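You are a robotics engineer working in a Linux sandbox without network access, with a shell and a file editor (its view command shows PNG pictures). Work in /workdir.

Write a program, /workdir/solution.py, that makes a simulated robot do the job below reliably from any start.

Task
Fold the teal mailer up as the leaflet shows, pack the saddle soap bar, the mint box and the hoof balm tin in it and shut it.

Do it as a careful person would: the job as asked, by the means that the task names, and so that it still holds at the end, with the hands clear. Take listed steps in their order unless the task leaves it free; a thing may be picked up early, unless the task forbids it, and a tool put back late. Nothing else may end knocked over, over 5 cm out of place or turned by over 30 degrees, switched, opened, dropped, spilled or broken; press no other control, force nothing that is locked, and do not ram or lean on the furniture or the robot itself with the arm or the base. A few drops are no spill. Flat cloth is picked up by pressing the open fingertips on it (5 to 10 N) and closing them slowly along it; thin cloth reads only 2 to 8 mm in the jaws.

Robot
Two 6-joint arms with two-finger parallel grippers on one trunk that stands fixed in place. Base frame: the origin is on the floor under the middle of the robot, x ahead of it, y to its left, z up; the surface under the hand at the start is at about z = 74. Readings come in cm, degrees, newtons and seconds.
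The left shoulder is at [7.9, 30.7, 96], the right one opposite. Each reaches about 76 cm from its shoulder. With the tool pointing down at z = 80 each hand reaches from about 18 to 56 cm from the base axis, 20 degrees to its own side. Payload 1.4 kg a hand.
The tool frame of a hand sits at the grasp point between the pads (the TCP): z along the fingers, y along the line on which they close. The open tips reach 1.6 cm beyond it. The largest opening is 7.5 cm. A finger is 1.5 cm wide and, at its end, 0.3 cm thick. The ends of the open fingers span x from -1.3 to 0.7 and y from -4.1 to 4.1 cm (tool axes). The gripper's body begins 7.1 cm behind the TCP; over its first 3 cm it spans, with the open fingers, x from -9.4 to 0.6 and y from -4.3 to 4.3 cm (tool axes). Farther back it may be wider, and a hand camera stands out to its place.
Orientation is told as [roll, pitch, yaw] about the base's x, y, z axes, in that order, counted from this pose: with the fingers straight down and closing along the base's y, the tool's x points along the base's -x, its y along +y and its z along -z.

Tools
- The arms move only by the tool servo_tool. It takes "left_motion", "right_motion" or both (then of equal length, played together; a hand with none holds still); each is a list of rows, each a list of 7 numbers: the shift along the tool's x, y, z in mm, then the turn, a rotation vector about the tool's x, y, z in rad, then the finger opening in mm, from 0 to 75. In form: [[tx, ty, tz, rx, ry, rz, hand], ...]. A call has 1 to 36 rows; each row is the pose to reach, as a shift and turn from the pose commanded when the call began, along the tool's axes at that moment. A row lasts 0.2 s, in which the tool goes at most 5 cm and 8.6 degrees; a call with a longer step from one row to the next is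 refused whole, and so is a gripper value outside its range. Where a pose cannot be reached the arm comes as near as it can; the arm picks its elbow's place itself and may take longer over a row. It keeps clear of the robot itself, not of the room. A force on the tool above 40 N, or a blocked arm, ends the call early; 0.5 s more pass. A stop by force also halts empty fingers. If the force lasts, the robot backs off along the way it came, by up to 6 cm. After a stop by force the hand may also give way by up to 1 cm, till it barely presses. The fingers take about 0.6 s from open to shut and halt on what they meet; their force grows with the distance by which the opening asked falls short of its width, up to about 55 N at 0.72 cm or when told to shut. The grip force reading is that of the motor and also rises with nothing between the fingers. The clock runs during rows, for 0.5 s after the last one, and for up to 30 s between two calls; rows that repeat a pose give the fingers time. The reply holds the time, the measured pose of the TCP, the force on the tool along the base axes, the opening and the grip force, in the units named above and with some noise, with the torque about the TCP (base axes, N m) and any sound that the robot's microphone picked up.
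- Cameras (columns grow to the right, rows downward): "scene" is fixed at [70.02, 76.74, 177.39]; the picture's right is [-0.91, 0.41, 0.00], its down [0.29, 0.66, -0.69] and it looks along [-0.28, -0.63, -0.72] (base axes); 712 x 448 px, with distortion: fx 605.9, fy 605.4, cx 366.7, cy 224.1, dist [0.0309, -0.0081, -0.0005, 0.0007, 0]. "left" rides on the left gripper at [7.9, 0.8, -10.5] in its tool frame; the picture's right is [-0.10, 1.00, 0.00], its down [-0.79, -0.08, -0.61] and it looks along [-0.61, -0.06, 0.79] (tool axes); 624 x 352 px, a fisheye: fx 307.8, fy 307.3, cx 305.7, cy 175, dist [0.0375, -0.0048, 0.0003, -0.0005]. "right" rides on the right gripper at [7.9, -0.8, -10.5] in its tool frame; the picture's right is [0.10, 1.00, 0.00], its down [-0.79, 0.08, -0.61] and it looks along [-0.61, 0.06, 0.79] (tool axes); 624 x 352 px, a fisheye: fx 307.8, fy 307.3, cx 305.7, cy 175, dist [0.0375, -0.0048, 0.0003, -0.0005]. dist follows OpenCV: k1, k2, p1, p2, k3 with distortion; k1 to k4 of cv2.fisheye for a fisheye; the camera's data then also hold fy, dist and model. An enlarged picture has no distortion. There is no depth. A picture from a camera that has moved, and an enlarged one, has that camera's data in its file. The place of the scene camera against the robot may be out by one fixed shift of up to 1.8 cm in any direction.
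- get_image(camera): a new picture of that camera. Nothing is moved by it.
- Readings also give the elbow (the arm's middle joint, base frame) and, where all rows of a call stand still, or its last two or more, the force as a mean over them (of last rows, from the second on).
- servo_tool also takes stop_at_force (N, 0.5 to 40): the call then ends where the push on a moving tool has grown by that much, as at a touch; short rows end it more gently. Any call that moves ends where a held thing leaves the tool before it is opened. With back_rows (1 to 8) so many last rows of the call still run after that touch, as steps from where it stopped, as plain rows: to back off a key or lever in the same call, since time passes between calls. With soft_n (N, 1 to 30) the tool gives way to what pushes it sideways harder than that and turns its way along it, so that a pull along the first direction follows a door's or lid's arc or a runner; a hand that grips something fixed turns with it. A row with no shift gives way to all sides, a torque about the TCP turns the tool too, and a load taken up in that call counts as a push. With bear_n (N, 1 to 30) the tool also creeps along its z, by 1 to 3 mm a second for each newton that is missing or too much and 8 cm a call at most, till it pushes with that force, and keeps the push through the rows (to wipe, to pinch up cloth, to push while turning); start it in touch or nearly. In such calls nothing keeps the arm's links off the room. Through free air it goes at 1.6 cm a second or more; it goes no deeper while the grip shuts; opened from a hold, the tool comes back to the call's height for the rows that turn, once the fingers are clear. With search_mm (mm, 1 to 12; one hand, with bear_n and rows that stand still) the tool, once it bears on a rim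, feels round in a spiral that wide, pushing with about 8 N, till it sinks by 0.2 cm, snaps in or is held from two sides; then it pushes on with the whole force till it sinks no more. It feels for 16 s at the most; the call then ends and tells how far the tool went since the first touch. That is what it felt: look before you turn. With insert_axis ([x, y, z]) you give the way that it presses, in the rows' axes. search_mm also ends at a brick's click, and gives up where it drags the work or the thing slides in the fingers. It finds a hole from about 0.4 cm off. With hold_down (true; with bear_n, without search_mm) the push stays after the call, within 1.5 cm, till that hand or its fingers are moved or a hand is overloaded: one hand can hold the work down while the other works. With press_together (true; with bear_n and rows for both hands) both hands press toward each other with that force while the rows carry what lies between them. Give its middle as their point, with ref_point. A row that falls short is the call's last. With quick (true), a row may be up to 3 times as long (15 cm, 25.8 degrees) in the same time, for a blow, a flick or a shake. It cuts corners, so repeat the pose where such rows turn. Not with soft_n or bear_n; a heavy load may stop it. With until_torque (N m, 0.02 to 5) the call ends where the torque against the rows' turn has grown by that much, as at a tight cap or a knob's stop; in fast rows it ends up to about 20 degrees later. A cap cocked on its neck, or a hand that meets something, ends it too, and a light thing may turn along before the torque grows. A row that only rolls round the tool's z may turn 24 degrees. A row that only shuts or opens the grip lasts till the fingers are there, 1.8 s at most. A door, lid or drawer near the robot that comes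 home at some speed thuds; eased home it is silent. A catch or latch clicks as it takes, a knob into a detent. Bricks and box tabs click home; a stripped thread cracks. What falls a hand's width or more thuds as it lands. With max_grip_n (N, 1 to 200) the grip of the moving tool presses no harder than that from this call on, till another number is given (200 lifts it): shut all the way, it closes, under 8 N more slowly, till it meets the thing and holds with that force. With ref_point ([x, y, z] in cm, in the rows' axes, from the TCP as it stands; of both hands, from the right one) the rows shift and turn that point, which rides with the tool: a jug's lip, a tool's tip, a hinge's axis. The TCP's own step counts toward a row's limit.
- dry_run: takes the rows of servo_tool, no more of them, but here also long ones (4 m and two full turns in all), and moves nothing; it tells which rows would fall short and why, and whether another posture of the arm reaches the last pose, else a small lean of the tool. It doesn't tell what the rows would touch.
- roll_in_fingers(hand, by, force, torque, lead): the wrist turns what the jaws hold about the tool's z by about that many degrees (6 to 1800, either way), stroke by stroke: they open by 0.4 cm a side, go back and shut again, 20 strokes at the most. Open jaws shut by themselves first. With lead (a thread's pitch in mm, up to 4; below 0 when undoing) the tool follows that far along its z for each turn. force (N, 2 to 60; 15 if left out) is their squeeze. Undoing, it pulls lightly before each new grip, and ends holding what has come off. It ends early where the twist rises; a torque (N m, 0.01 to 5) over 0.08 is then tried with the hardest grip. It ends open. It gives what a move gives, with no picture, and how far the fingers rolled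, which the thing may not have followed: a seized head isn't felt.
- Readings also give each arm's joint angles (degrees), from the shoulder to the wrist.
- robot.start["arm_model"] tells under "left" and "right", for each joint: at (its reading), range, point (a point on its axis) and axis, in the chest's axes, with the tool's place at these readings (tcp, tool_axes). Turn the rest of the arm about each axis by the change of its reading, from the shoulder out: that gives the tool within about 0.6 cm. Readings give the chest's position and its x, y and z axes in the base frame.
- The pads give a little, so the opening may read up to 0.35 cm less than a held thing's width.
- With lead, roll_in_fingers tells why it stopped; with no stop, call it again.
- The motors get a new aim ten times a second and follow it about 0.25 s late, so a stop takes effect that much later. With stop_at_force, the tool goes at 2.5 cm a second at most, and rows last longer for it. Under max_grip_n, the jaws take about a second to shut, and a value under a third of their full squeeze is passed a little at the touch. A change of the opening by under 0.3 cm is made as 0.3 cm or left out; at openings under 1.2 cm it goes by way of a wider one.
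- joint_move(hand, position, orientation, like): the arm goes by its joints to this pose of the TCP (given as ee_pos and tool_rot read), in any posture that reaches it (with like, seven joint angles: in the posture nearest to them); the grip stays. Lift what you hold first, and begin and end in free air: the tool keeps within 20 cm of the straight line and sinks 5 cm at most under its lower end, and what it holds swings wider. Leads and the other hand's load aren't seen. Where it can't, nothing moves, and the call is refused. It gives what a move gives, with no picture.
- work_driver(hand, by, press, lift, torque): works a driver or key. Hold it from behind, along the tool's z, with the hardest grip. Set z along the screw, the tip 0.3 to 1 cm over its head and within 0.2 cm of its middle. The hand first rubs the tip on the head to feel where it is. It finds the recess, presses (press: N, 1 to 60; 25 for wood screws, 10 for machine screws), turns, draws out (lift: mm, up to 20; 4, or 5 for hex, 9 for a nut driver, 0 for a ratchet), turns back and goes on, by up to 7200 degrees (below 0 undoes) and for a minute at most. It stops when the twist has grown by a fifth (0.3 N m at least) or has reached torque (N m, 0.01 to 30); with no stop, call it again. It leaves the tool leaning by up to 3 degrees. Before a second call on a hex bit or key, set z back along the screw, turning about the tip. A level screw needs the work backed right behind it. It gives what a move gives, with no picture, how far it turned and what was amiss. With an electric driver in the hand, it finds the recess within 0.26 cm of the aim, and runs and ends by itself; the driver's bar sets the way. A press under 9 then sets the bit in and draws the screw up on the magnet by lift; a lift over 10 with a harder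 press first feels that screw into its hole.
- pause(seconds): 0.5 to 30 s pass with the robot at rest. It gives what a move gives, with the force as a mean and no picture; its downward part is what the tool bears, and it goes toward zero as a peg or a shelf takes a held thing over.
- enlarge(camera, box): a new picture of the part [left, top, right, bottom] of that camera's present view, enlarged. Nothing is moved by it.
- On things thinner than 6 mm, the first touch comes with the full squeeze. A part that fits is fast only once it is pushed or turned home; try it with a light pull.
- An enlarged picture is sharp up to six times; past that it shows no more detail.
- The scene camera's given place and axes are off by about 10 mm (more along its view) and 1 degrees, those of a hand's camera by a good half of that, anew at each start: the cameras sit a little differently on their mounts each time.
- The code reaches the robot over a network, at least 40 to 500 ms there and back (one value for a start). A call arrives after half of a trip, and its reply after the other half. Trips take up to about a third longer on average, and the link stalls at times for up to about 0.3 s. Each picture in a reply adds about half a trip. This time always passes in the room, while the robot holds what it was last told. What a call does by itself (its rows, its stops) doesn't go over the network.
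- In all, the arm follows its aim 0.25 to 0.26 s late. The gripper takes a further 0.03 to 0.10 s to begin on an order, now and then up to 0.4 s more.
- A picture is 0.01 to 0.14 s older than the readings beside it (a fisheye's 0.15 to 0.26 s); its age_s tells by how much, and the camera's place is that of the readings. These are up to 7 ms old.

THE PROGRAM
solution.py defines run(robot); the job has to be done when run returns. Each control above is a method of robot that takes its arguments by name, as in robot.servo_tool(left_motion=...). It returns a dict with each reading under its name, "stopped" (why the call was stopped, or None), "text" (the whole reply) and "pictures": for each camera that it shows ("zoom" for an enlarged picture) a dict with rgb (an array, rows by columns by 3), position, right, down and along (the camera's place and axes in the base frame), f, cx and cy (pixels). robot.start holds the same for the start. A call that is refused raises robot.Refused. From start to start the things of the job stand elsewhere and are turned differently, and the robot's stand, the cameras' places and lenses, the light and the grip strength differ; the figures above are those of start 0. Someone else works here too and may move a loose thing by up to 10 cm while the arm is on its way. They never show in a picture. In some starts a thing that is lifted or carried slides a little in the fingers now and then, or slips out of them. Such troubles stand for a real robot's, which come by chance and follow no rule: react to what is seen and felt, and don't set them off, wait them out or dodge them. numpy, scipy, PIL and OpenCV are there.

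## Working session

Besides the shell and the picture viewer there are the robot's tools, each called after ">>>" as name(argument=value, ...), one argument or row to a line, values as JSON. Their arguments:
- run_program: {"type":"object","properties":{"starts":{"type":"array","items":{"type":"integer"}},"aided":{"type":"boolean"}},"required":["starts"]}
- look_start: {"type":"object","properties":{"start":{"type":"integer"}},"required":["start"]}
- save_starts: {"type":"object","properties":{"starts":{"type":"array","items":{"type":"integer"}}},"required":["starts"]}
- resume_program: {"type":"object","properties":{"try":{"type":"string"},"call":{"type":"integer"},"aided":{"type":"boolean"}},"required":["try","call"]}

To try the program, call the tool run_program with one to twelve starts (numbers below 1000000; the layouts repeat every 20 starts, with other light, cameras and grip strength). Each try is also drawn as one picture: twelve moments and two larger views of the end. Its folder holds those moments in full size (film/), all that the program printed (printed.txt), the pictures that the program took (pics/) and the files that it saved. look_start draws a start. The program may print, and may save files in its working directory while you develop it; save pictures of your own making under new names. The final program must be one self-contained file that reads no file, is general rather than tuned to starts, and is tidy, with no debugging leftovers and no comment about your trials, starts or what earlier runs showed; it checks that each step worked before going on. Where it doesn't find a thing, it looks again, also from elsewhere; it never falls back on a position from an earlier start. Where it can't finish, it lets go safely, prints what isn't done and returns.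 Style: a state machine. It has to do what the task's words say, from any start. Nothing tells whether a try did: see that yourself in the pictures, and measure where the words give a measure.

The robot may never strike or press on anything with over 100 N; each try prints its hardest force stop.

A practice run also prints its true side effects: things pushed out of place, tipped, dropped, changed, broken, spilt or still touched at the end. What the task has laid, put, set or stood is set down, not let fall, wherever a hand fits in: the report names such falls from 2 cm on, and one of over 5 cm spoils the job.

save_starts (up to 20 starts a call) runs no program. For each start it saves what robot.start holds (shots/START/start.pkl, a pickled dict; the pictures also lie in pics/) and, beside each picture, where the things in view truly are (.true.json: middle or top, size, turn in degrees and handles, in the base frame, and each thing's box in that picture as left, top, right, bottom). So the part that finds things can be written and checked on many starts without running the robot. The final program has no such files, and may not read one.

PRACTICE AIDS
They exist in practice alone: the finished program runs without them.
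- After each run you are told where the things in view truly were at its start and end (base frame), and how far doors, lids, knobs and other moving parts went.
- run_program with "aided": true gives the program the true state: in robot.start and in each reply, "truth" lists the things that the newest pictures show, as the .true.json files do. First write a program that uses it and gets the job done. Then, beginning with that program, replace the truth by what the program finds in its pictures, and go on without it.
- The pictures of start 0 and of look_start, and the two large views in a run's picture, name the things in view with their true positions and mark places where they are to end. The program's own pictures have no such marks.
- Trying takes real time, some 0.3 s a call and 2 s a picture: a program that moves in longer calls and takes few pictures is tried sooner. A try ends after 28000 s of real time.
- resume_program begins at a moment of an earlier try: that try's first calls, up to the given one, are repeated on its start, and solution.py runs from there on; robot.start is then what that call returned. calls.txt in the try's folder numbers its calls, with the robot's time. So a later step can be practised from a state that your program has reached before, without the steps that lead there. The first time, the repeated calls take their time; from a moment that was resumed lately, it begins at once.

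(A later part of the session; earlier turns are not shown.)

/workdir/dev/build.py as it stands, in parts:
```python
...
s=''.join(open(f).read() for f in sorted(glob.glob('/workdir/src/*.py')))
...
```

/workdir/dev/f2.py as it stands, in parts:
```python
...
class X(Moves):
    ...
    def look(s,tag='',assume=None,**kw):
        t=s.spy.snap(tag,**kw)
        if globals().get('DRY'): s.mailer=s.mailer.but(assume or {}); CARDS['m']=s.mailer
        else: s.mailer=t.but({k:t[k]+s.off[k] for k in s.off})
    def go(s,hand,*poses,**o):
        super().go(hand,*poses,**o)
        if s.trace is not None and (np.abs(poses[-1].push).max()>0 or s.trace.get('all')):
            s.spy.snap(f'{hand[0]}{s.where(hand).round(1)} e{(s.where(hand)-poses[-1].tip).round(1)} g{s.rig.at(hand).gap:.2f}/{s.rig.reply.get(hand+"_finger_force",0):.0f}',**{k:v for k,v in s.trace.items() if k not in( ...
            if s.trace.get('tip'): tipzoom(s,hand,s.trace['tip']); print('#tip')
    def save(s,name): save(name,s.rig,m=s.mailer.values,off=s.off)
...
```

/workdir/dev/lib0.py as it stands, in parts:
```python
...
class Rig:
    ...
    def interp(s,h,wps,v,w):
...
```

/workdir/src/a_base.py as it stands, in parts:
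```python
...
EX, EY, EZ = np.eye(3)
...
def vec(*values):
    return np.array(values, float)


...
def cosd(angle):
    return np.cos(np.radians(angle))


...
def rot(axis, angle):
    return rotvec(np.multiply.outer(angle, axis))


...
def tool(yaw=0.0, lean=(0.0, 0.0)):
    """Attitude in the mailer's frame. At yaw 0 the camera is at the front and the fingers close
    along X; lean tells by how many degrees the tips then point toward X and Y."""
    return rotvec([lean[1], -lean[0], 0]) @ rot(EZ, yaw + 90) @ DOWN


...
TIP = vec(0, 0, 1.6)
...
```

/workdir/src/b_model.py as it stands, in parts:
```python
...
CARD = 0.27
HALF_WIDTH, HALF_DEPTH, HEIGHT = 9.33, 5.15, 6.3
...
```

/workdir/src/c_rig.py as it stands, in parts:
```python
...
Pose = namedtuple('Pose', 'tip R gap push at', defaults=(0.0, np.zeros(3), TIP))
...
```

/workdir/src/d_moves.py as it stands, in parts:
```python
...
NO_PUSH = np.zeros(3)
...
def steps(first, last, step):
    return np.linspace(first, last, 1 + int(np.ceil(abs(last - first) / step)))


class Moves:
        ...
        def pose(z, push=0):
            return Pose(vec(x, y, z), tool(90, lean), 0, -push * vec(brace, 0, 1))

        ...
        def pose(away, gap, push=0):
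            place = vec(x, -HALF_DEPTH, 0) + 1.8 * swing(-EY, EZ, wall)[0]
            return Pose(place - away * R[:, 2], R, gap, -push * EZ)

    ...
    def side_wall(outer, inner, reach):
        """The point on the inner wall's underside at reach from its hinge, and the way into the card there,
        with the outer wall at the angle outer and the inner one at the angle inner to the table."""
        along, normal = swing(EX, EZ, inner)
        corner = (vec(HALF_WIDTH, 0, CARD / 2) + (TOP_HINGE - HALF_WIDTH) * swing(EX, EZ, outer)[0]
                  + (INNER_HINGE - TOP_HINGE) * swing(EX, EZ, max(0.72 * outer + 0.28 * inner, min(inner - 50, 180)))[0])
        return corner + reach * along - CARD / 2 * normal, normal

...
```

View /workdir/view/a.png

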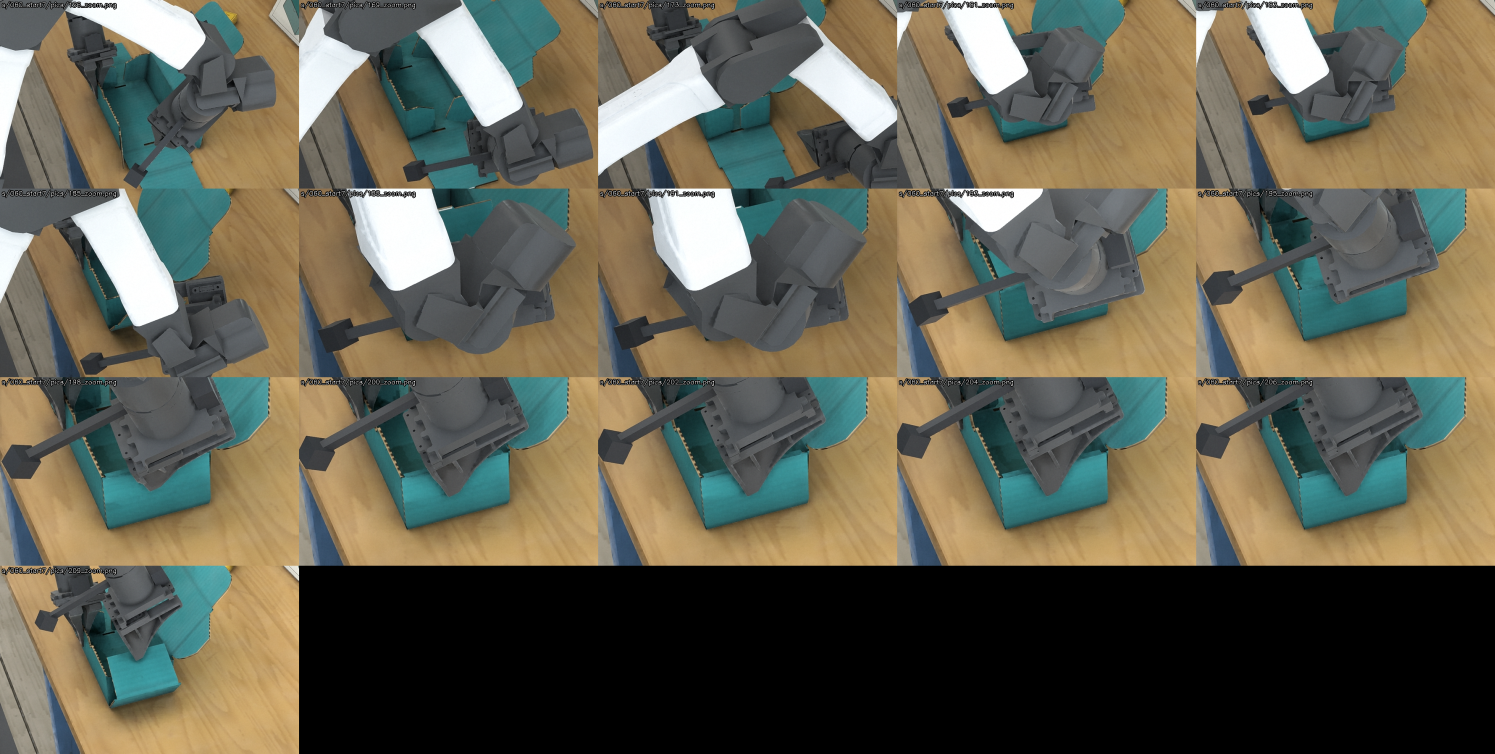

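```bash
cd /workdir && cat src/a_base.py src/c_rig.py
```

```text
"""Folds the teal mailer, packs the soap, the mint box and the tin in it and shuts it.

Lengths are in cm, angles in degrees, forces in N. The mailer's frame has its origin on the table
under the middle of the base, X to the right, Y toward the lid and Z up.
"""
import re
from collections import namedtuple

import cv2
import numpy as np
from scipy.optimize import least_squares
from scipy.spatial.transform import Rotation

TABLE = 74.0
HANDS = ('left', 'right')
SIDE = {'left': -1, 'right': 1}
OTHER = {'left': 'right', 'right': 'left'}
EX, EY, EZ = np.eye(3)


class Setback(Exception):
    """A step did not work out; it may be tried again after a new look."""


# ---------------------------------------------------------------- geometry

def vec(*values):
    return np.array(values, float)


def unit(v):
    return np.asarray(v, float) / (np.linalg.norm(v, axis=-1, keepdims=True) + 1e-12)


def sind(angle):
    return np.sin(np.radians(angle))


def cosd(angle):
    return np.cos(np.radians(angle))


def wrap(angle, period=360):
    return (angle + period / 2) % period - period / 2


def rotvec(v):
    return Rotation.from_rotvec(v, degrees=True).as_matrix()


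def logrot(R):
    return Rotation.from_matrix(R).as_rotvec(degrees=True)


def rot(axis, angle):
    return rotvec(np.multiply.outer(angle, axis))


DOWN = np.diag([-1.0, 1.0, -1.0])


def tool(yaw=0.0, lean=(0.0, 0.0)):
    """Attitude in the mailer's frame. At yaw 0 the camera is at the front and the fingers close
    along X; lean tells by how many degrees the tips then point toward X and Y."""
    return rotvec([lean[1], -lean[0], 0]) @ rot(EZ, yaw + 90) @ DOWN


# ---------------------------------------------------------------- arms

JOINT_LOW = vec(-148, -88, 2, -88, 2, -118)
JOINT_HIGH = vec(173, 118, 175, 88, 178, 118)
STIFFNESS = np.radians(vec(80, 80, 80, 10, 10, 10))     # N m per degree
DEAD_BAND = vec(0.38, 1.15, 0.87, 0.85, 0.9, 0.9)       # by so much friction holds a joint back
DROOP = vec(0, 0.1, 0.14, 0.1, 0, 0)
BACKLASH = vec(0.2, 0.12, 0.06, 0.1, 0.1, 0.08)
UPPER_ARM, FOREARM, WRIST_LINK, HAND_LINK = 26.4, vec(24.5, 0, 6), 7.4, vec(4.4, 0, 16.63)
LINK_MASSES = vec(1.3, 1.0, 0.45, 0.4, 0.6)
FLANGE = np.array([[0, 0, 1.0], [0, 1, 0], [-1, 0, 0]])
TIP = vec(0, 0, 1.6)

Chain = namedtuple('Chain', 'tcp R origins axes')


def arm_base(side):
    return vec(6, -30 * side, 96)


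def forward(side, q):
    """The tool's pose and each joint's origin and axis for angles q (..., 6)."""
    q1, q2, q3, q4, q5, q6 = np.moveaxis(np.asarray(q, float), -1, 0)
    R1 = rot(EZ, side * q1)
    R3 = R1 @ rot(EY, q2 + q3 - 90)
    R4 = R3 @ rot(EY, q4)
    R5 = R4 @ rot(EZ, -side * (q5 - 90))
    R = R5 @ rot(EX, side * q6) @ FLANGE
    shoulder = arm_base(side) + 2 * R1[..., 0]
    elbow = shoulder + UPPER_ARM * (R1 @ rot(EY, q2))[..., 2]
    knuckle = elbow + R3 @ FOREARM
    wrist = knuckle + WRIST_LINK * R4[..., 0]
    origins = [shoulder - 2 * R1[..., 0], shoulder, elbow, knuckle, wrist, wrist]
    axes = [side * R1[..., 2], R1[..., 1], R1[..., 1], R1[..., 1], -side * R4[..., 2], side * R5[..., 0]]
    return Chain(wrist + R @ HAND_LINK, R, np.stack(origins, -2), np.stack(axes, -2))


def inverse(side, tcp, R):
    """Joint angles for a pose of the tool, and their least distance from a limit (below 0: out of reach)."""
    wrist = tcp - R @ HAND_LINK - arm_base(side)
    swing = np.degrees(np.arctan2(wrist[1], wrist[0]))
    pitch, yaw, roll = Rotation.from_matrix(rot(EZ, -swing) @ R @ FLANGE.T).as_euler('YZX', degrees=True)
    out = np.hypot(*wrist[:2]) - 2 - WRIST_LINK * cosd(pitch)
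    up = wrist[2] + WRIST_LINK * sind(pitch)
    span, fore = np.hypot(out, up), np.linalg.norm(FOREARM)

    def corner(a, b, c):
        return np.degrees(np.arccos(np.clip((a * a + b * b - c * c) / (2 * a * b), -1, 1)))

    q2 = 90 - np.degrees(np.arctan2(up, out)) - corner(UPPER_ARM, span, fore)
    q3 = 180 - corner(UPPER_ARM, fore, span) + np.degrees(np.arctan2(FOREARM[2], FOREARM[0]))
    q = vec(side * swing, q2, q3, pitch - q2 - q3 + 90, 90 - side * yaw, side * roll)
    return q, min((q - JOINT_LOW).min(), (JOINT_HIGH - q).min(), 4 * (UPPER_ARM + fore - span - 0.5))


def joint_torques(chain, point, force):
    """N m at each joint for a force at a point."""
    return (chain.axes * np.cross(point - chain.origins, force)).sum(-1) / 100


def weight_torques(chain):
    _, shoulder, elbow, knuckle, wrist, _ = chain.origins
    centres = [(shoulder + elbow) / 2, (elbow + knuckle) / 2, knuckle, wrist, wrist + 8 * chain.R[:, 2]]
    return sum(joint_torques(chain, centre, -9.81 * mass * EZ) * (np.arange(6) <= last)
               for centre, mass, last in zip(centres, LINK_MASSES, (1, 2, 2, 3, 5)))


class Arm:
    """What lies between an arm's readings and its true pose: joint offsets, sag and the camera's seat."""

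    PRIOR = np.r_[np.zeros(6), 0, 0.1, 0.3, 0.3, 0.3, 0, np.zeros(6)]
    SPREAD = np.r_[1, 1, 1.5, 3, 3, 3, 1e-3, 0.15, 0.3, 0.5, 0.5, 1e-3, 0.4, 0.4, 0.4, 0.7, 0.7, 0.7]

    def __init__(self, hand, start):
        self.side = SIDE[hand]
        self.errors = self.PRIOR.copy()
        chain, picture = forward(self.side, read_joints(start, hand)), start['pictures'][hand]
        self.seat = chain.R.T @ (picture['position'] - chain.tcp), chain.R.T @ picture_axes(picture)

    def deviation(self, q, lead):
        sag = self.errors[6:12] * weight_torques(forward(self.side, q))
        return self.errors[:6] + sag - BACKLASH * lead / DEAD_BAND

    def camera(self, q_true):
        chain = forward(self.side, q_true)
        position, axes = self.seat[0] + self.errors[12:15], self.seat[1] @ rotvec(self.errors[15:])
        return chain.tcp + chain.R @ position, chain.R @ axes


def read_joints(reply, hand):
    return np.array(reply[hand + '_joint angles'], float)[[0, 1, 3, 4, 5, 6]]


def picture_axes(picture):
    return Rotation.from_matrix(np.stack([picture[k] for k in ('right', 'down', 'along')], 1)).as_matrix()




# ---------------------------------------------------------------- motion

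Pose = namedtuple('Pose', 'tip R gap push at', defaults=(0.0, np.zeros(3), TIP))
Pose.__doc__ = """Place of the point between the fingertips, attitude, opening, and the push on the work
with the point of the tool where it acts."""

ROW_SHIFT, ROW_TURN, ROWS_IN_CALL = 4.8, 8.2, 36


def between(a, b, part):
    R = rotvec(part * logrot(b.R @ a.R.T)) @ a.R
    return Pose(a.tip + part * (b.tip - a.tip), R, *(x + part * (y - x) for x, y in zip(a[2:], b[2:])))


def turn_between(a, b):
    return np.linalg.norm(logrot(a @ b.T))


def read_pose(reply, hand, gap):
    R = Rotation.from_euler('xyz', reply[hand + '_tool_rot'], degrees=True).as_matrix() @ DOWN
    return Pose(vec(*reply[hand + '_ee_pos']), R, gap)


class Hand(Arm):
    """Turns wanted poses and pushes into aims for the soft, sticky joints."""

    def __init__(self, hand, start):
        super().__init__(hand, start)
        self.name = hand
        self.take_over(start, min(start[hand + '_finger_gap'], 7.5))

    def take_over(self, reply, gap):
        """Goes on from where the arm is read to be, as at the start and after a stop."""
        self.aim, self.lead = read_pose(reply, self.name, gap), np.zeros(6)
        self.pose = self.measured(reply)._replace(gap=gap)
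        self.q = self.joints(self.pose)[0]

    def measured(self, reply):
        q = read_joints(reply, self.name)
        chain = forward(self.side, q + self.deviation(q, self.lead))
        return Pose(chain.tcp + chain.R @ TIP, chain.R, reply[self.name + '_finger_gap'])

    def joints(self, pose):
        return inverse(self.side, pose.tip - pose.R @ TIP, pose.R)

    def reaches(self, *poses, margin=6):
        return all(self.joints(pose)[1] >= margin for pose in poses)

    def aim_at(self, pose):
        """The pose of the TCP to ask for, so that the tool takes up this pose and pushes as it tells."""
        q = self.joints(pose)[0]
        self.lead = np.clip(self.lead + 6 * (q - self.q), -DEAD_BAND, DEAD_BAND)
        self.q, self.pose = q, pose
        chain = forward(self.side, q)
        give = joint_torques(chain, chain.tcp + chain.R @ pose.at, pose.push) / STIFFNESS
        q = np.clip(q - self.deviation(q, self.lead) + self.lead - DROOP + give, JOINT_LOW, JOINT_HIGH)
        return Pose(*forward(self.side, q)[:2], pose.gap)

    def row(self, aim):
        shift, turn = self.aim.R.T @ (aim.tip - self.aim.tip), logrot(self.aim.R.T @ aim.R)
        return [*map(float, np.r_[10 * shift, np.radians(turn), np.clip(10 * aim.gap, 0, 75)])]


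class Rig:
    """Both arms and their cameras."""

    def __init__(self, robot):
        self.robot, self.reply = robot, robot.start
        self.hands = {hand: Hand(hand, robot.start) for hand in HANDS}
        self.sounds, self.adrift = [], True

    def move(self, paths, speed=2.5, turn=5.0, rest=0, **options):
        """Takes each hand through its poses, in straight lines and in step with the other hand.
        speed and turn are per row of 0.2 s; rest rows at the end let the arm catch up."""
        legs = max(map(len, paths.values()))
        paths = {hand: [self.hands[hand].pose, *path] + path[-1:] * (legs - len(path)) for hand, path in paths.items()}
        steps = {hand: [] for hand in paths}
        for leg in range(legs):
            ends = {hand: path[leg:leg + 2] for hand, path in paths.items()}
            count = int(np.ceil(max(max(np.linalg.norm(b.tip - a.tip) / speed, turn_between(a.R, b.R) / turn,
                                        np.linalg.norm(b.push - a.push) / 2.5, abs(b.gap - a.gap) / speed / 2, 0.5)
                                    for a, b in ends.values())))
            for hand, (a, b) in ends.items():
                steps[hand] += [between(a, b, (i + 1) / count) for i in range(count)]
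        self.play({hand: poses + poses[-1:] * rest for hand, poses in steps.items()}, **options)

    def play(self, steps, **options):
        if not all(self.hands[hand].reaches(*poses, margin=-1) for hand, poses in steps.items()):
            raise Setback('a pose is out of reach')
        aims = [{hand: self.hands[hand].aim_at(pose) for hand, pose in zip(steps, poses)}
                for poses in zip(*steps.values())]
        while aims:
            aims = self.send(aims, options)

    def send(self, aims, options):
        """Sends as many of the aims as fit into one call and gives those that are still to go."""
        before = {hand: arm.aim for hand, arm in self.hands.items()}
        rows, last = [], before
        for aim in aims:
            count = 1 + int(max(max(np.linalg.norm(pose.tip - last[hand].tip) / ROW_SHIFT,
                                    turn_between(pose.R, last[hand].R) / ROW_TURN) for hand, pose in aim.items()))
            rows += [{hand: between(last[hand], pose, (i + 1) / count) for hand, pose in aim.items()}
                     for i in range(count)]
            last = aim
        sent = rows[:ROWS_IN_CALL]
        self.note(self.robot.servo_tool(**options, **{hand + '_motion': [self.hands[hand].row(row[hand]) for row in sent]
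                                                      for hand in sent[0]}))
        for hand, aim in sent[-1].items():
            self.hands[hand].aim = aim
        trouble = self.reply['stopped'] or ('short by' in self.reply['text'] and 'an arm fell short')
        if not trouble:
            return rows[ROWS_IN_CALL:]
        self.adrift = True
        row = re.search(r'row (\d+)', trouble)
        if row and 'left the tool' in trouble:
            for hand, arm in self.hands.items():
                arm.aim = read_pose(self.reply, hand, arm.aim.gap)
            return [{**before, **aim} for aim in rows[min(int(row[1]), len(sent)) - 1:]]
        for arm in self.hands.values():
            arm.take_over(self.reply, arm.aim.gap)
        raise Setback(trouble)

    def note(self, reply):
        self.reply = reply
        self.sounds += [line for line in reply['text'].splitlines() if 'click' in line.lower()]

    def wait(self, seconds=0.5):
        self.note(self.robot.pause(seconds=seconds))

    def at(self, hand):
        return self.hands[hand].measured(self.reply)

    def view(self, hand, picture=None):
        picture = picture or self.robot.get_image(camera=hand)['pictures'][hand]
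        arm = self.hands[hand]
        R = picture_axes(picture) @ arm.seat[1].T
        q = inverse(arm.side, picture['position'] - R @ arm.seat[0], R)[0]
        return View(hand, picture, q, arm.lead, arm.camera(q + arm.deviation(q, arm.lead)))
```

```bash
cd /workdir && cat src/b_model.py; cat dev/hooks.py
```

```text
# ---------------------------------------------------------------- the mailer

CARD = 0.27
HALF_WIDTH, HALF_DEPTH, HEIGHT = 9.33, 5.15, 6.3
EAR_HINGE, EAR_END = 8.99, 13.58
WING_HINGE, WING_END = 8.21, 13.5
FRONT_END, LID_HINGE, TUCK_HINGE, TUCK_END = 11.39, 11.44, 21.48, 27.12
TOP_HINGE, INNER_HINGE, INNER_END = 15.63, 16.3, 22.23

Panel = namedtuple('Panel', 'parent pivot axis outline')


def mailer_panels():
    """The blank's panels, parents first, with their outlines as they lie flat."""
    panels = {}

    def add(name, parent, pivot, axis, outline):
        panels[name] = Panel(parent, vec(*pivot, CARD / 2), vec(*axis, 0), np.array(outline, float))

    def both(half):
        return half + [(-x, y) for x, y in half[::-1]]

    add('base', None, (0, 0), (1, 0), both([(HALF_WIDTH, -HALF_DEPTH), (HALF_WIDTH, HALF_DEPTH)]))
    add('front', 'base', (0, -HALF_DEPTH), (-1, 0),
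        both([(0.3, -10.34), (0.8, -10.6), (1.12, -FRONT_END), (EAR_HINGE, -FRONT_END), (EAR_HINGE, -HALF_DEPTH)]))
    add('back', 'base', (0, HALF_DEPTH), (1, 0), both([(EAR_HINGE, HALF_DEPTH), (EAR_HINGE, LID_HINGE)]))
    add('lid', 'back', (0, LID_HINGE), (1, 0), both([(WING_HINGE, LID_HINGE), (WING_HINGE, TUCK_HINGE)]))
    add('tuck', 'lid', (0, TUCK_HINGE), (1, 0),
        both([(7.68, TUCK_HINGE), (7.68, 24.9), (7.52, 25.75), (7.0, 26.52), (6.28, 26.98), (5.5, TUCK_END)]))
    ear = [(EAR_HINGE, 5.5), (13.2, 5.5), (EAR_END, 5.88), (EAR_END, 9.62), (11.15, 11.04), (EAR_HINGE, 11.18)]
    flaps = [
        ('front ear', 'front', EAR_HINGE, [(x, -y) for x, y in ear[::-1]]),
        ('back ear', 'back', EAR_HINGE, ear),
        ('wing', 'lid', WING_HINGE, [(WING_HINGE, 11.78), (9.43, 12.02), (10.68, 12.72), (11.78, 13.7),
                                     (12.8, 14.95), (WING_END, 16), (WING_END, 18.8), (WING_HINGE, 20.78)]),
        ('outer', 'base', HALF_WIDTH, [(HALF_WIDTH, -HALF_DEPTH), (9.8, -5.28), (TOP_HINGE, -5.28),
                                       (TOP_HINGE, 5.28), (9.8, 5.28), (HALF_WIDTH, HALF_DEPTH)]),
        ('top', '{} outer', TOP_HINGE, [(TOP_HINGE, -4.86), (INNER_HINGE, -4.83),
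                                        (INNER_HINGE, 4.83), (TOP_HINGE, 4.86)]),
        ('inner', '{} top', INNER_HINGE, [(INNER_HINGE, -4.83), (INNER_END, -4.5),
                                          (INNER_END, 4.5), (INNER_HINGE, 4.83)])]
    for hand, side in SIDE.items():
        for name, parent, hinge, outline in flaps:
            add(f'{hand} {name}', parent.format(hand), (side * hinge, 0), (0, -side),
                [(side * x, y) for x, y in outline[::side]])
    return panels


PANELS = mailer_panels()
NAMES = list(PANELS)
CHART_SCALE, CHART_HALF = 40, 30


def panel_chart():
    """A raster of the flat blank that holds each panel's number, and -1 beside the card."""
    chart = np.full((2 * CHART_HALF * CHART_SCALE,) * 2, -1, np.int16)
    for number, panel in reversed(list(enumerate(PANELS.values()))):
        cv2.fillPoly(chart, [np.round((panel.outline + CHART_HALF) * CHART_SCALE).astype(np.int32)], number)
    return chart


CHART = panel_chart()


def panel_at(points):
    cell = np.clip((points[..., :2] + CHART_HALF) * CHART_SCALE + 0.5, 0, len(CHART) - 1).astype(int)
    return CHART[cell[..., 1], cell[..., 0]]


def rim_samples(step=0.45):
    """Points on both faces along all panels' rims: panel number, place on the flat blank, direction."""
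    rows = []
    for number, panel in enumerate(PANELS.values()):
        for a, b in zip(panel.outline, np.roll(panel.outline, -1, 0)):
            count = int(np.linalg.norm(b - a) / step)
            rows += [(number, *(a + (b - a) * (i + 0.5) / count), z, *unit(b - a), 0)
                     for i in range(count) for z in (0, CARD)]
    rows = np.array(rows)
    rows = rows[(np.abs(rows[:, 1]) < INNER_END - 0.1) | (np.abs(rows[:, 2]) > 1.3)]      # the tabs are white
    return rows[:, 0].astype(int), rows[:, 1:4], rows[:, 4:]


RIM_PANEL, RIM_POINT, RIM_DIRECTION = rim_samples()


class Mailer:
    """The mailer's place on the table (x, y, yaw) and the angle of each crease."""

    def __init__(self, values):
        self.values = {**dict.fromkeys(NAMES[1:], 0.0), **values}
        self.R, self.origin = rot(EZ, self['yaw']), vec(self['x'], self['y'], TABLE)
        frames = {}
        for name, panel in PANELS.items():
            R, t = frames.get(panel.parent, (self.R, self.origin))
            fold = rot(panel.axis, self[name]) if panel.parent else np.eye(3)
            frames[name] = R @ fold, t + R @ (panel.pivot - fold @ panel.pivot)
        self.turns, self.shifts = (np.array(part) for part in zip(*frames.values()))

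    def __getitem__(self, key):
        return self.values[key]

    def but(self, changes):
        return Mailer({**self.values, **changes})

    def world(self, point):
        return self.origin + np.asarray(point, float) @ self.R.T

    def local(self, point):
        return (point - self.origin) @ self.R

    def place(self, numbers, points):
        """Where points of the flat blank, each on its panel, now are in the room."""
        return np.einsum('...ij,...j->...i', self.turns[numbers], points) + self.shifts[numbers]

    def cast(self, eye, rays):
        """For each ray: the distance to the card, and whether it meets a teal face there and not a cut edge."""
        eyes = np.einsum('pi,pij->pj', eye - self.shifts, self.turns)[:, None]
        rays = np.einsum('ni,pij->pnj', rays, self.turns)
        faces = (vec(0, CARD)[:, None, None] - eyes[..., 2]) / (rays[..., 2] + 1e-9)
        near, far = faces.min(0), faces.max(0)
        first, second = (panel_at(eyes + rays * t[..., None]) for t in (near, far))
        own = np.arange(len(NAMES))[:, None]
        distance = np.where(first == own, near, np.where(second == own, far, np.inf))
        distance[near <= 0] = np.inf
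        hit, column = distance.argmin(0), np.arange(rays.shape[1])
        distance = distance[hit, column]
        return distance, np.isfinite(distance) & (first[hit, column] >= 0)


# ---------------------------------------------------------------- pictures

class View:
    """A hand camera's picture with the camera's pose and the joint readings that go with it."""

    def __init__(self, hand, picture, q, lead, pose):
        self.hand, self.q, self.lead = hand, q, lead
        self.eye, self.axes = pose
        self.focal, self.centre = vec(picture['f'], picture['fy']), vec(picture['cx'], picture['cy'])
        self.lens = np.r_[np.asarray(picture['dist'])[::-1], 1]
        self.rgb = np.asarray(picture['rgb'])
        colour = self.rgb.astype(np.float32)
        red, green, blue = np.moveaxis(colour, -1, 0)
        bright = colour.mean(-1)
        self.teal = ((green + blue) / 2 - red) / (bright + 20)
        grey = (np.ptp(cv2.blur(colour, (3, 3)), axis=-1) < 0.2 * bright + 8) & (bright < 130)
        robot = cv2.morphologyEx(grey.astype(np.uint8), cv2.MORPH_OPEN, np.ones((5, 5), np.uint8))
        self.hidden = cv2.dilate(robot, np.ones((7, 7), np.uint8)).astype(np.float32)

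    def project(self, points, pose=None):
        eye, axes = pose or (self.eye, self.axes)
        p = (points - eye) @ axes
        off = np.linalg.norm(p[..., :2], axis=-1, keepdims=True) + 1e-9
        angle = np.minimum(np.arctan2(off, p[..., 2:]), 1.6)
        return self.centre + self.focal * p[..., :2] / off * angle * np.polyval(self.lens, angle ** 2)

    def rays(self, pixels):
        p = (pixels - self.centre) / self.focal
        off = angle = np.linalg.norm(p, axis=-1, keepdims=True) + 1e-9
        for _ in range(5):
            angle = off / np.polyval(self.lens, np.minimum(angle, 1.6) ** 2)
        return np.concatenate([p / off * np.sin(angle), np.cos(angle)], -1) @ self.axes.T


def sample(image, pixels, outside=np.nan):
    pixels = np.ascontiguousarray(pixels, np.float32)
    return cv2.remap(image, pixels, None, cv2.INTER_LINEAR, borderMode=cv2.BORDER_CONSTANT, borderValue=outside)


Edges = namedtuple('Edges', 'index target normal offset found')


def match_edges(view, mailer, reach, chosen=None):
    """Where the teal ends in the picture, within reach pixels of each rim point that should show it."""
    index = np.arange(len(RIM_PANEL)) if chosen is None else np.flatnonzero(chosen)
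    points = mailer.place(RIM_PANEL[index], RIM_POINT[index])
    pixels = view.project(points)
    along = view.project(mailer.place(RIM_PANEL[index], RIM_POINT[index] + 0.1 * RIM_DIRECTION[index])) - pixels
    normal = unit(along)[:, ::-1] * [1, -1]
    sides = np.concatenate([pixels - 0.7 * normal, pixels + 0.7 * normal])
    distance, teal = (part.reshape(2, -1) for part in mailer.cast(view.eye, view.rays(sides)))
    keep = (teal[0] != teal[1]) & (distance.min(0) > np.linalg.norm(points - view.eye, axis=1) - 0.6)
    keep &= (sample(view.hidden, pixels[None], 1)[0] < 0.5) & (np.linalg.norm(along, axis=1) > 0.2)
    index, pixels, normal = index[keep], pixels[keep], (normal * np.where(teal[:1].T, 1, -1))[keep]
    if not len(index):
        return Edges(index, pixels, normal, np.zeros(0), np.zeros(0, bool))
    steps = np.arange(-reach - 2.5, reach + 2.6, 0.5)
    profile = np.nan_to_num(sample(view.teal, pixels[:, None] + normal[:, None] * steps[:, None]))
    drop = profile[:, :-4] - profile[:, 4:]
    score = np.where(profile[:, :-10] > 0.2, drop[:, 3:-3], 0) * (1 - 0.3 * np.abs(steps[5:-5]) / reach)
    best, row = score.argmax(1), np.arange(len(index))
    before, peak, after = (drop[row, best + k] for k in (2, 3, 4))
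    offset = steps[5:-5][best] + 0.25 * np.clip((before - after) / np.minimum(before - 2 * peak + after, -1e-6), -2, 2)
    return Edges(index, pixels + normal * offset[:, None], normal, offset, score[row, best] > 0.1)


def edge_errors(view, mailer, edges, pose=None):
    pixels = view.project(mailer.place(RIM_PANEL[edges.index], RIM_POINT[edges.index]), pose)
    return ((pixels - edges.target) * edges.normal).sum(1)[edges.found]


def robust_step(errors, x, spread, scale):
    """Two reweighted Gauss-Newton steps on errors(x), with x held near 0 by its spread; also x's information."""
    for _ in range(2):
        error = errors(x)
        jacobian = np.stack([(errors(x + step) - error) / 0.01 for step in 0.01 * np.eye(len(x))], 1)
        weighted = jacobian.T / (1 + (error / scale) ** 2) / (4 * scale) ** 2
        information = weighted @ jacobian
        x = x - np.linalg.solve(information + np.diag(spread ** -2.0), weighted @ error + x / spread ** 2)
    return x, information


def nudged(pose, x):
    return pose[0] + x[:3], rotvec(x[3:]) @ pose[1]


def fit_camera(view, mailer):
    """Moves the view's camera till the mailer fits its picture; gives the count of edge points that agree."""
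    start, x = (view.eye, view.axes), np.zeros(6)
    for reach in (36, 28, 20, 14, 9, 5, 3, 2):
        edges = match_edges(view, mailer, reach)
        x, view.information = robust_step(lambda y: edge_errors(view, mailer, edges, nudged(start, y)),
                                          x, vec(2, 2, 2, 5, 5, 5), max(reach / 4, 0.6))
        view.eye, view.axes = nudged(start, x)
    agree = (np.abs(edge_errors(view, mailer, edges)) < 1.2).sum()
    return agree if agree > 0.7 * len(edges.index) else 0


MAP_X, MAP_Y = np.arange(0, 90, 0.5), np.arange(-75, 75, 0.5)
MAP_POINTS = np.stack([*np.meshgrid(MAP_X, MAP_Y), np.full((len(MAP_Y), len(MAP_X)), TABLE)], -1)


def search_blank(views):
    """The flat blank's rough place, by sliding its shape over the pictures as laid on the table."""
    evidence = 0
    for view in views:
        pixels = view.project(MAP_POINTS)
        evidence = evidence + np.clip(5 * sample(view.teal, pixels, 0), -1, 1) * (sample(view.hidden, pixels, 1) < 0.5)
    evidence = np.pad(evidence.astype(np.float32), 60)
    grid = np.stack([*np.meshgrid(*[np.arange(-60, 61) * 0.5] * 2), np.zeros((121, 121))], -1)
    results = []
    for yaw in range(-180, 180, 4):
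        shape = (panel_at(grid @ rot(EZ, yaw)) >= 0).astype(np.float32)
        scores = cv2.matchTemplate(evidence, 2 * shape - cv2.dilate(shape, np.ones((13, 13))), cv2.TM_CCORR)
        _, score, _, (column, row) = cv2.minMaxLoc(scores)
        results.append((score / shape.sum(), MAP_X[column], MAP_Y[row], yaw))
    score, x, y, yaw = max(results)
    return Mailer({'x': x, 'y': y, 'yaw': yaw}) if score > 0.3 else None


def calibrate(arms, views, mailer):
    """Fits both arms' errors and the blank's place to views whose cameras were fitted to that blank.
    Gives the blank and each view's misfit; the views' cameras are moved along with the blank."""
    whiten = [np.linalg.cholesky(np.linalg.inv(np.linalg.inv(view.information + 1e-3 * np.eye(6))
                                               + np.diag(vec(0.05, 0.05, 0.05, 0.12, 0.12, 0.12) ** 2))).T
              for view in views]
    seen = [(mailer.local(view.eye), mailer.R.T @ view.axes) for view in views]

    def misfits(x):
        for arm, errors in zip(arms.values(), x[3:].reshape(2, -1)):
            arm.errors = Arm.PRIOR + errors * Arm.SPREAD
        origin, R, rows = vec(x[0], x[1], TABLE), rot(EZ, x[2]), []
        for view, (eye, axes), weight in zip(views, seen, whiten):
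            arm = arms[view.hand]
            view.eye, view.axes = origin + R @ eye, R @ axes
            eye, axes = arm.camera(view.q + arm.deviation(view.q, view.lead))
            rows.append(weight @ np.r_[eye - view.eye, logrot(axes @ view.axes.T)])
        return np.array(rows)

    first = np.r_[mailer['x'], mailer['y'], mailer['yaw'],
                  np.ravel([(arm.errors - Arm.PRIOR) / Arm.SPREAD for arm in arms.values()])]
    x = least_squares(lambda y: np.r_[misfits(y).ravel(), y[3:]], first, method='lm', ftol=1e-4).x
    return mailer.but({'x': x[0], 'y': x[1], 'yaw': x[2]}), np.sqrt((misfits(x) ** 2).mean(1))




# ================================================================ development hooks
import sys, pickle, base64, time, traceback, zlib
np.set_printoptions(precision=2, suppress=True, linewidth=170)
SHORT={'front wall':'front','back wall':'back','lid':'lid','tuck flap':'tuck'}
for _h in HANDS:
    SHORT.update({f'{_h} front ear':f'{_h} front ear',f'{_h} back ear':f'{_h} back ear',f'{_h} lid wing':f'{_h} wing',f'{_h} outer wall':f'{_h} outer',f'{_h} wall top':f'{_h} top',f'{_h} inner wall':f'{_h} inner'})
def abbr(n): return ''.join(w[0] for w in n.split()) if ' ' in n else n
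class Spy:
    """Counts calls and keeps the newest truth."""
    def __init__(s,robot,n=0):
        s.robot=robot; s.n=n; s.start=robot.start; s.Refused=robot.Refused; s.truth={}; s.take(robot.start); s.time=robot.start.get('time',0); s.scene=robot.start['pictures'].get('scene')
    def take(s,r):
        s.new={t['name']:t for t in r.get('truth',[]) or []}; s.truth.update(s.new); s.time=r.get('time',getattr(s,'__dict__').get('time',0))
    def __getattr__(s,name):
        def call(**kw):
            r=getattr(s.robot,name)(**kw); s.n+=1
            if r.get('pictures'): s.take(r)
            s.time=r.get('time',s.time)
            extra=[l for l in r['text'].splitlines() if any(w in l.lower() for w in ('sound','click','heard','thud','short','could not','left the'))]
            if r.get('stopped') or extra: print('   !',s.n,r.get('stopped'),[e[:200] for e in extra])
            return r
        return call
    def mailer(s):
        m=s.truth['teal mailer']; v={'x':m['centre'][0],'y':m['centre'][1],'yaw':m['yaw']}
        v.update({SHORT[n[12:]]:t['now'] for n,t in s.truth.items() if n[12:] in SHORT and 'now' in t})
        return Mailer(v)
    def snap(s,tag='',at=(0,3,4),half=17):
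        c=s.scene; d=s.mailer().world(at)-c['position']; z=d@c['along']; u=c['cx']+c['f']*(d@c['right'])/z; v=c['cy']+c['f']*(d@c['down'])/z; r=half*c['f']/z
        s.enlarge(camera='scene',box=[int(b) for b in (max(0,u-r*1.5),max(0,v-r),min(712,u+r*1.5),min(448,v+r))])
        m=s.mailer(); seen={SHORT.get(n[12:]) for n in s.new}
        print(f"#{s.n} t{s.time:.0f} {tag} M({m['x']},{m['y']},{m['yaw']:.0f}) tilt{s.truth['teal mailer'].get('tilt')}",' '.join(f"{abbr(k)}{'=' if k in seen else '~'}{m[k]:.0f}" for k in NAMES[1:] if abs(m[k])>0.6),'?',','.join(abbr(k) for k in ('front','back','lid','tuck') if k not in seen))
        return m
def save(name,rig,**more):
    spy=rig.robot; rig.robot=None; reply=rig.reply; rig.reply={k:v for k,v in reply.items() if k!='pictures'}
    scene={k:v for k,v in spy.scene.items() if k!='rgb'}
    open(f'ck_{name}.pkl','wb').write(pickle.dumps(dict(n=spy.n,hands={h:a.__dict__|{'pose':tuple(a.pose),'aim':tuple(a.aim)[:2]} for h,a in rig.hands.items()},reply=rig.reply,sounds=rig.sounds,scene=scene,truth=spy.truth,more=more)))
    rig.robot=spy; rig.reply=reply; print('saved',name,'call',spy.n)
def restore(robot):
    d=pickle.loads(zlib.decompress(base64.b64decode(CHECKPOINT))); rig=Rig.__new__(Rig); rig.robot=Spy(robot,d['n']); rig.robot.scene=d['scene']; rig.robot.truth=d['truth']
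    rig.reply=d['reply']; rig.sounds=d['sounds']; rig.hands={}
    for h,a in d['hands'].items():
        rig.hands[h]=Hand.__new__(Hand); rig.hands[h].__dict__.update(a); rig.hands[h].pose=Pose(*a['pose']); rig.hands[h].aim=Pose(*a['aim'],a['pose'][2]); rig.adrift=False
    return rig,d['more']
def report(rig,m,hand,tag=''):
    p=rig.at(hand); w=rig.hands[hand].pose
    print(f"  {tag} {hand[0]} tip={m.local(p.tip)} e={(p.tip-w.tip)@m.R} dR={(logrot(p.R@w.R.T)@m.R).round(0)} g={p.gap}")
def keep_view(rig,hand,tag):
    v=rig.view(hand); m=rig.robot.mailer()
    pickle.dump(dict(hand=hand,picture=dict(rgb=v.rgb,f=v.focal[0],fy=v.focal[1],cx=v.centre[0],cy=v.centre[1],dist=v.lens[:-1][::-1]),q=v.q,lead=v.lead,pose=(v.eye,v.axes),truth=m.values),open(f'view_{rig.robot.n:03d}_{tag}.pkl','wb'))
    return v
def logged(body):
    def run(robot):
        out=sys.stdout; sys.stdout=open('log.txt','w',buffering=1)
        try: body(robot)
        except Exception: print(traceback.format_exc()[-900:])
        finally: sys.stdout=out
    return run
```

```bash
cd /workdir && cat dev/rect.py | head -40; ls runs/060_start7; ls view; cat dev/dry.py | head -60; cat dev/build.py
```

```text
import json, cv2, numpy as np
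def load(f):
    c=json.load(open(f+'.json')); c['rgb']=cv2.imread(f+'.png')[:,:,::-1].copy(); return c
def proj(c,P):
    d=P-np.array(c['position']); x=d@np.array(c['right']); y=d@np.array(c['down']); z=d@np.array(c['along'])
    return np.stack([c['cx']+c['f']*x/z, c['cy']+c.get('fy',c['f'])*y/z],-1)
S=30
X,Y=np.meshgrid(np.arange(-25,25,1/S),np.arange(30,-14,-1/S))
a=np.radians(-85); C=np.array([46.1,-6.3])
P=np.stack([C[0]+X*np.cos(a)-Y*np.sin(a),C[1]+X*np.sin(a)+Y*np.cos(a),0*X+74.25],-1)
out=None
for k in [5,1,2,3,4]:
    c=load(f'runs/003_start13/pics/00{k}_zoom'); uv=proj(c,P).astype(np.float32)
    im=cv2.remap(c['rgb'],uv[...,0],uv[...,1],cv2.INTER_CUBIC)
    ok=(uv[...,0]>3)&(uv[...,0]<708)&(uv[...,1]>3)&(uv[...,1]<444)
    if out is None: out=im
    else: out[ok]=im[ok]
cv2.imwrite('view/rect0.png',out[:,:,::-1])
calls.txt
ck_ears.pkl
ck_raised.pkl
ck_rolled.pkl
film
film.png
log.txt
pics
printed.txt
solution.py
a.png
b.png
rect0.png
rect1.png
"""Runs solution.py on an ideal robot and reports reach margins and clearances."""
import sys,os,pickle,numpy as np
from scipy.spatial import cKDTree
os.makedirs('/tmp/dry',exist_ok=True); os.chdir('/tmp/dry')
G={'__name__':'sol'}; exec(compile(open('/workdir/solution.py').read(),'solution.py','exec'),G); globals().update({k:v for k,v in G.items() if not k.startswith('__')})
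exec(open('/workdir/dev/body.py').read())
def card_cloud(m,names):
    g=np.stack([*np.meshgrid(np.arange(-23,23,.4),np.arange(-12,28,.4))],-1).reshape(-1,2); n=panel_at(g); k=np.isin(n,[NAMES.index(a) for a in names]); g=np.c_[g[k],np.full(k.sum(),CARD/2)]
    return m.place(n[k],g),n[k]
class Fake:
    class Refused(Exception): pass
    def __init__(s,start,state=None):
        s.start=start; s.t=0; s.n=state['n'] if state else 0; s.m=None; s.all=False
        s.aim={h:(state['hands'][h]['aim'] if state else forward(SIDE[h],read_joints(start,h))[:2]) for h in HANDS}; s.gap={h:(state['hands'][h]['pose'][2] if state else 7.5) for h in HANDS}
    def reply(s):
        r={'time':s.t,'stopped':None,'text':'','pictures':{}}
        for h in HANDS:
            q=inverse(SIDE[h],*s.aim[h])[0]; r[h+'_joint angles']=np.insert(q,2,0); r[h+'_finger_gap']=s.gap[h]
        return r
    def servo_tool(s,**k):
        s.n+=1; a0=dict(s.aim); rows={h:k[h+'_motion'] for h in HANDS if h+'_motion' in k}; n=len(next(iter(rows.values()))); s.t+=n*.2+.7
        for i in range(n):
            for h in rows:
                r=np.array(rows[h][i]); s.aim[h]=(a0[h][0]+a0[h][1]@r[:3]/10,a0[h][1]@rotvec(np.degrees(r[3:6]))); s.gap[h]=r[6]/10
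        return s.reply()
    def pause(s,seconds): s.n+=1; s.t+=seconds; return s.reply()
    def enlarge(s,**k): s.n+=1; return s.reply()
play0=Rig.play; CARDS={'m':None,'names':os.environ.get('CARDS','').split(',') if os.environ.get('CARDS') else []}; G['CARDS']=CARDS
def play(rig,steps,**o):
    W={}; n=len(next(iter(steps.values())))
    def low(k,v,i,what):
        if k not in W or v<W[k][0]: W[k]=(v,i,what)
    card=card_cloud(CARDS['m'],CARDS['names']) if CARDS['m'] is not None and CARDS['names'] else None
    tree=card and cKDTree(card[0])
    import copy; twin={h:copy.copy(a) for h,a in rig.hands.items()}
    for i in range(n):
        C={}; A={h:cloud(a.side,inverse(a.side,*(a.aim_at(steps[h][i]) if h in steps else a.aim)[:2])[0],a.pose.gap) for h,a in twin.items()}
        for h,a in rig.hands.items():
            p=steps[h][i] if h in steps else a.pose; q,mg=a.joints(p); C[h]=c=cloud(a.side,q,p.gap)
            if h not in steps: continue
            low('reach',mg,i,f'{h[0]} {q.round(0)}')
            k=c[:,4]>0; z=c[k,2]-c[k,3]-TABLE; low('table',z.min(),i,h[0]+PART[int(c[k,4][z.argmin()])])
            for e in (c,A[h]):
                k=e[:,4]<6; d=np.minimum(np.linalg.norm(np.maximum(np.abs(e[k,:3]-vec(0,0,80))-vec(17.3,43,5),0),axis=1),np.hypot(np.maximum(np.hypot(e[k,0]-6,np.abs(e[k,1])-30)-6.5,0),np.maximum(e[k,2]-98,0)))-e[k,3]*np.where(e[k,4]==4,1.28,1); low('platform',d.min(),i,h[0]+PART[int(e[k,4][d.argmin()])])
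            if card:
                k=c[:,4]>0; d,j=tree.query(c[k,:3]); d=d-c[k,3]-CARD/2; low('card',d.min(),i,f'{h[0]}{PART[int(c[k,4][d.argmin()])]}/{NAMES[card[1][j[d.argmin()]]]}')
        for key,a,b in (('hands',C['left'],C['right']),('aims',A['left'],A['right']),('aims',C['left'],A['right']),('aims',A['left'],C['right'])):
            d=np.linalg.norm(a[:,None,:3]-b[None,:,:3],axis=-1)-a[:,None,3]-b[None,:,3]; u,v=np.unravel_index(d.argmin(),d.shape); low(key,d.min(),i,PART[int(a[u,4])]+'/'+PART[int(b[v,4])])
    lim={'reach':8,'table':.25,'platform':1.5,'hands':2.5,'aims':float(os.environ.get('AIMS',2.5)),'card':.4}
    bad=[f'{k} {v:.1f}@{i}/{n} {w}' for k,(v,i,w) in W.items() if v<lim[k]]
    if bad:
        f=sys._getframe(1)
        while f.f_code.co_name in ('move','go','play'): f=f.f_back
        print(f'{f.f_code.co_name}:{f.f_lineno}','; '.join(bad),file=sys.stderr)
    return play0(rig,steps,**o)
Rig.play=play
if __name__=='__main__':
    import zlib,base64
    st=pickle.load(open('/workdir/shots/7/start.pkl','rb')); ck=G.get('CHECKPOINT'); state=ck and pickle.loads(zlib.decompress(base64.b64decode(ck)))
    G['DRY']=True; G["Moves"].where=lambda s,h:s.mailer.local(s.rig.hands[h].pose.tip+s.rig.hands[h].pose.R@(s.rig.hands[h].pose.at-TIP))*vec(SIDE[h],1,1); G["keep_view"]=lambda *a:None
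"""build.py [experiment.py [checkpoint.pkl]] -> solution.py (no argument: the final program)"""
import sys,glob,base64,zlib,pickle
s=''.join(open(f).read() for f in sorted(glob.glob('/workdir/src/*.py')))
if len(sys.argv)>1:
    s+=open('/workdir/dev/hooks.py').read()
    if len(sys.argv)>2:
        b=open(sys.argv[2],'rb').read(); s+=f"CHECKPOINT={base64.b64encode(zlib.compress(b))!r}\n"; print('resume at call',pickle.loads(b)['n'])
    else: s+='CHECKPOINT=None\n'
    s+=''.join(open(f).read() for f in sys.argv[1].split(','))
open('/workdir/solution.py','w').write(s); compile(s,'solution.py','exec')
```

```bash
cd /workdir && python3 - <<'E'
import cv2
im=cv2.imread('view/rect0.png'); print(im.shape)
S=30
def px(x,y): return int((x+25)*S),int((30-y)*S)
out=[]
for x0,x1 in ((-24,-7),(7,24)):
    a=px(x0,6); b=px(x1,-6); c=im[a[1]:b[1],a[0]:b[0]]
    c=cv2.resize(c,None,fx=1.5,fy=1.5,interpolation=cv2.INTER_CUBIC)
    for x in range(x0,x1+1):
        u=int((x-x0)*S*1.5); cv2.line(c,(u,0),(u,12),(0,0,255),1); cv2.putText(c,str(x),(u-8,26),0,0.4,(0,0,255),1)
    out.append(c)
import numpy as np
cv2.imwrite('view/b.png',np.hstack(out))
E
cat > dev/g32.py <<'E'
class Y(X):
    def roll_pose(s, outer, inner, load=1.0, away=0.0):
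        place = s.side_wall(outer, inner, np.interp(inner, (215, 240, 255, 270), (1.5, 2.3, 3.3, 3.8)))[0]
        lean = min((270 - inner) / 2, 60)
        gap = (HALF_WIDTH + CARD / 2 - place[0]) / cosd(lean) if inner >= 150 else 3.4
        push = vec(np.interp(inner, (100, 150, 180, 225, 270), (-1.3, 0, 0.7, 0.7, 0)), 0,
                   np.interp(inner, (115, 150, 225, 245), (0, -6, -6, 0)))
        return Pose(place + away * EX, rot(EY, lean) @ tool(0, (0, 20)), gap, load * push, TIP + gap / 2 * EY)
@logged
def run(robot):
    x=Y(robot); x.look(); pose=x.roll_pose; h='right'; tr=dict(at=(7,0,4),half=9)
    x.go(h, pose(48, 60, 0, 4), rest=1)
    x.go(h, pose(48, 60, 0), pose(70, 85), pose(89, 110), speed=1.2, rest=2)
    x.go(h, *(pose(90, inner) for inner in steps(118, 235, 8)), speed=0.6, turn=4, rest=2); x.look('235',**tr); x.save('near')
    x.trace=dict(all=1,**tr)
    x.go(h, *(pose(90, inner) for inner in steps(240, 252, 6)), speed=0.6, turn=4, rest=2)
    end=pose(90,270); end=end._replace(tip=vec(9.0,0,2.9),at=TIP,push=NO_PUSH)
    x.go(h, end._replace(gap=2.0), speed=0.6, rest=2)
    x.go(h, end._replace(gap=0), speed=4, rest=6, max_grip_n=12)
    for f in (10,20,30):
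        x.go(h, end._replace(gap=0,push=-f*EZ), rest=3, max_grip_n=12)
    x.go(h, end._replace(gap=0), rest=1); x.save('pinched')
    x.go(h, end._replace(gap=3.5), rest=3, max_grip_n=200)
    x.go(h, end._replace(gap=3.5,tip=end.tip+7*EZ), rest=3)
    print(x.rig.sounds)
E
python3 dev/build.py dev/f2.py,dev/g32.py runs/060_start7/ck_raised.pkl && python3 dev/dry.py
```

```text
(1320, 1500, 3)
resume at call 147
time 27
ok
```

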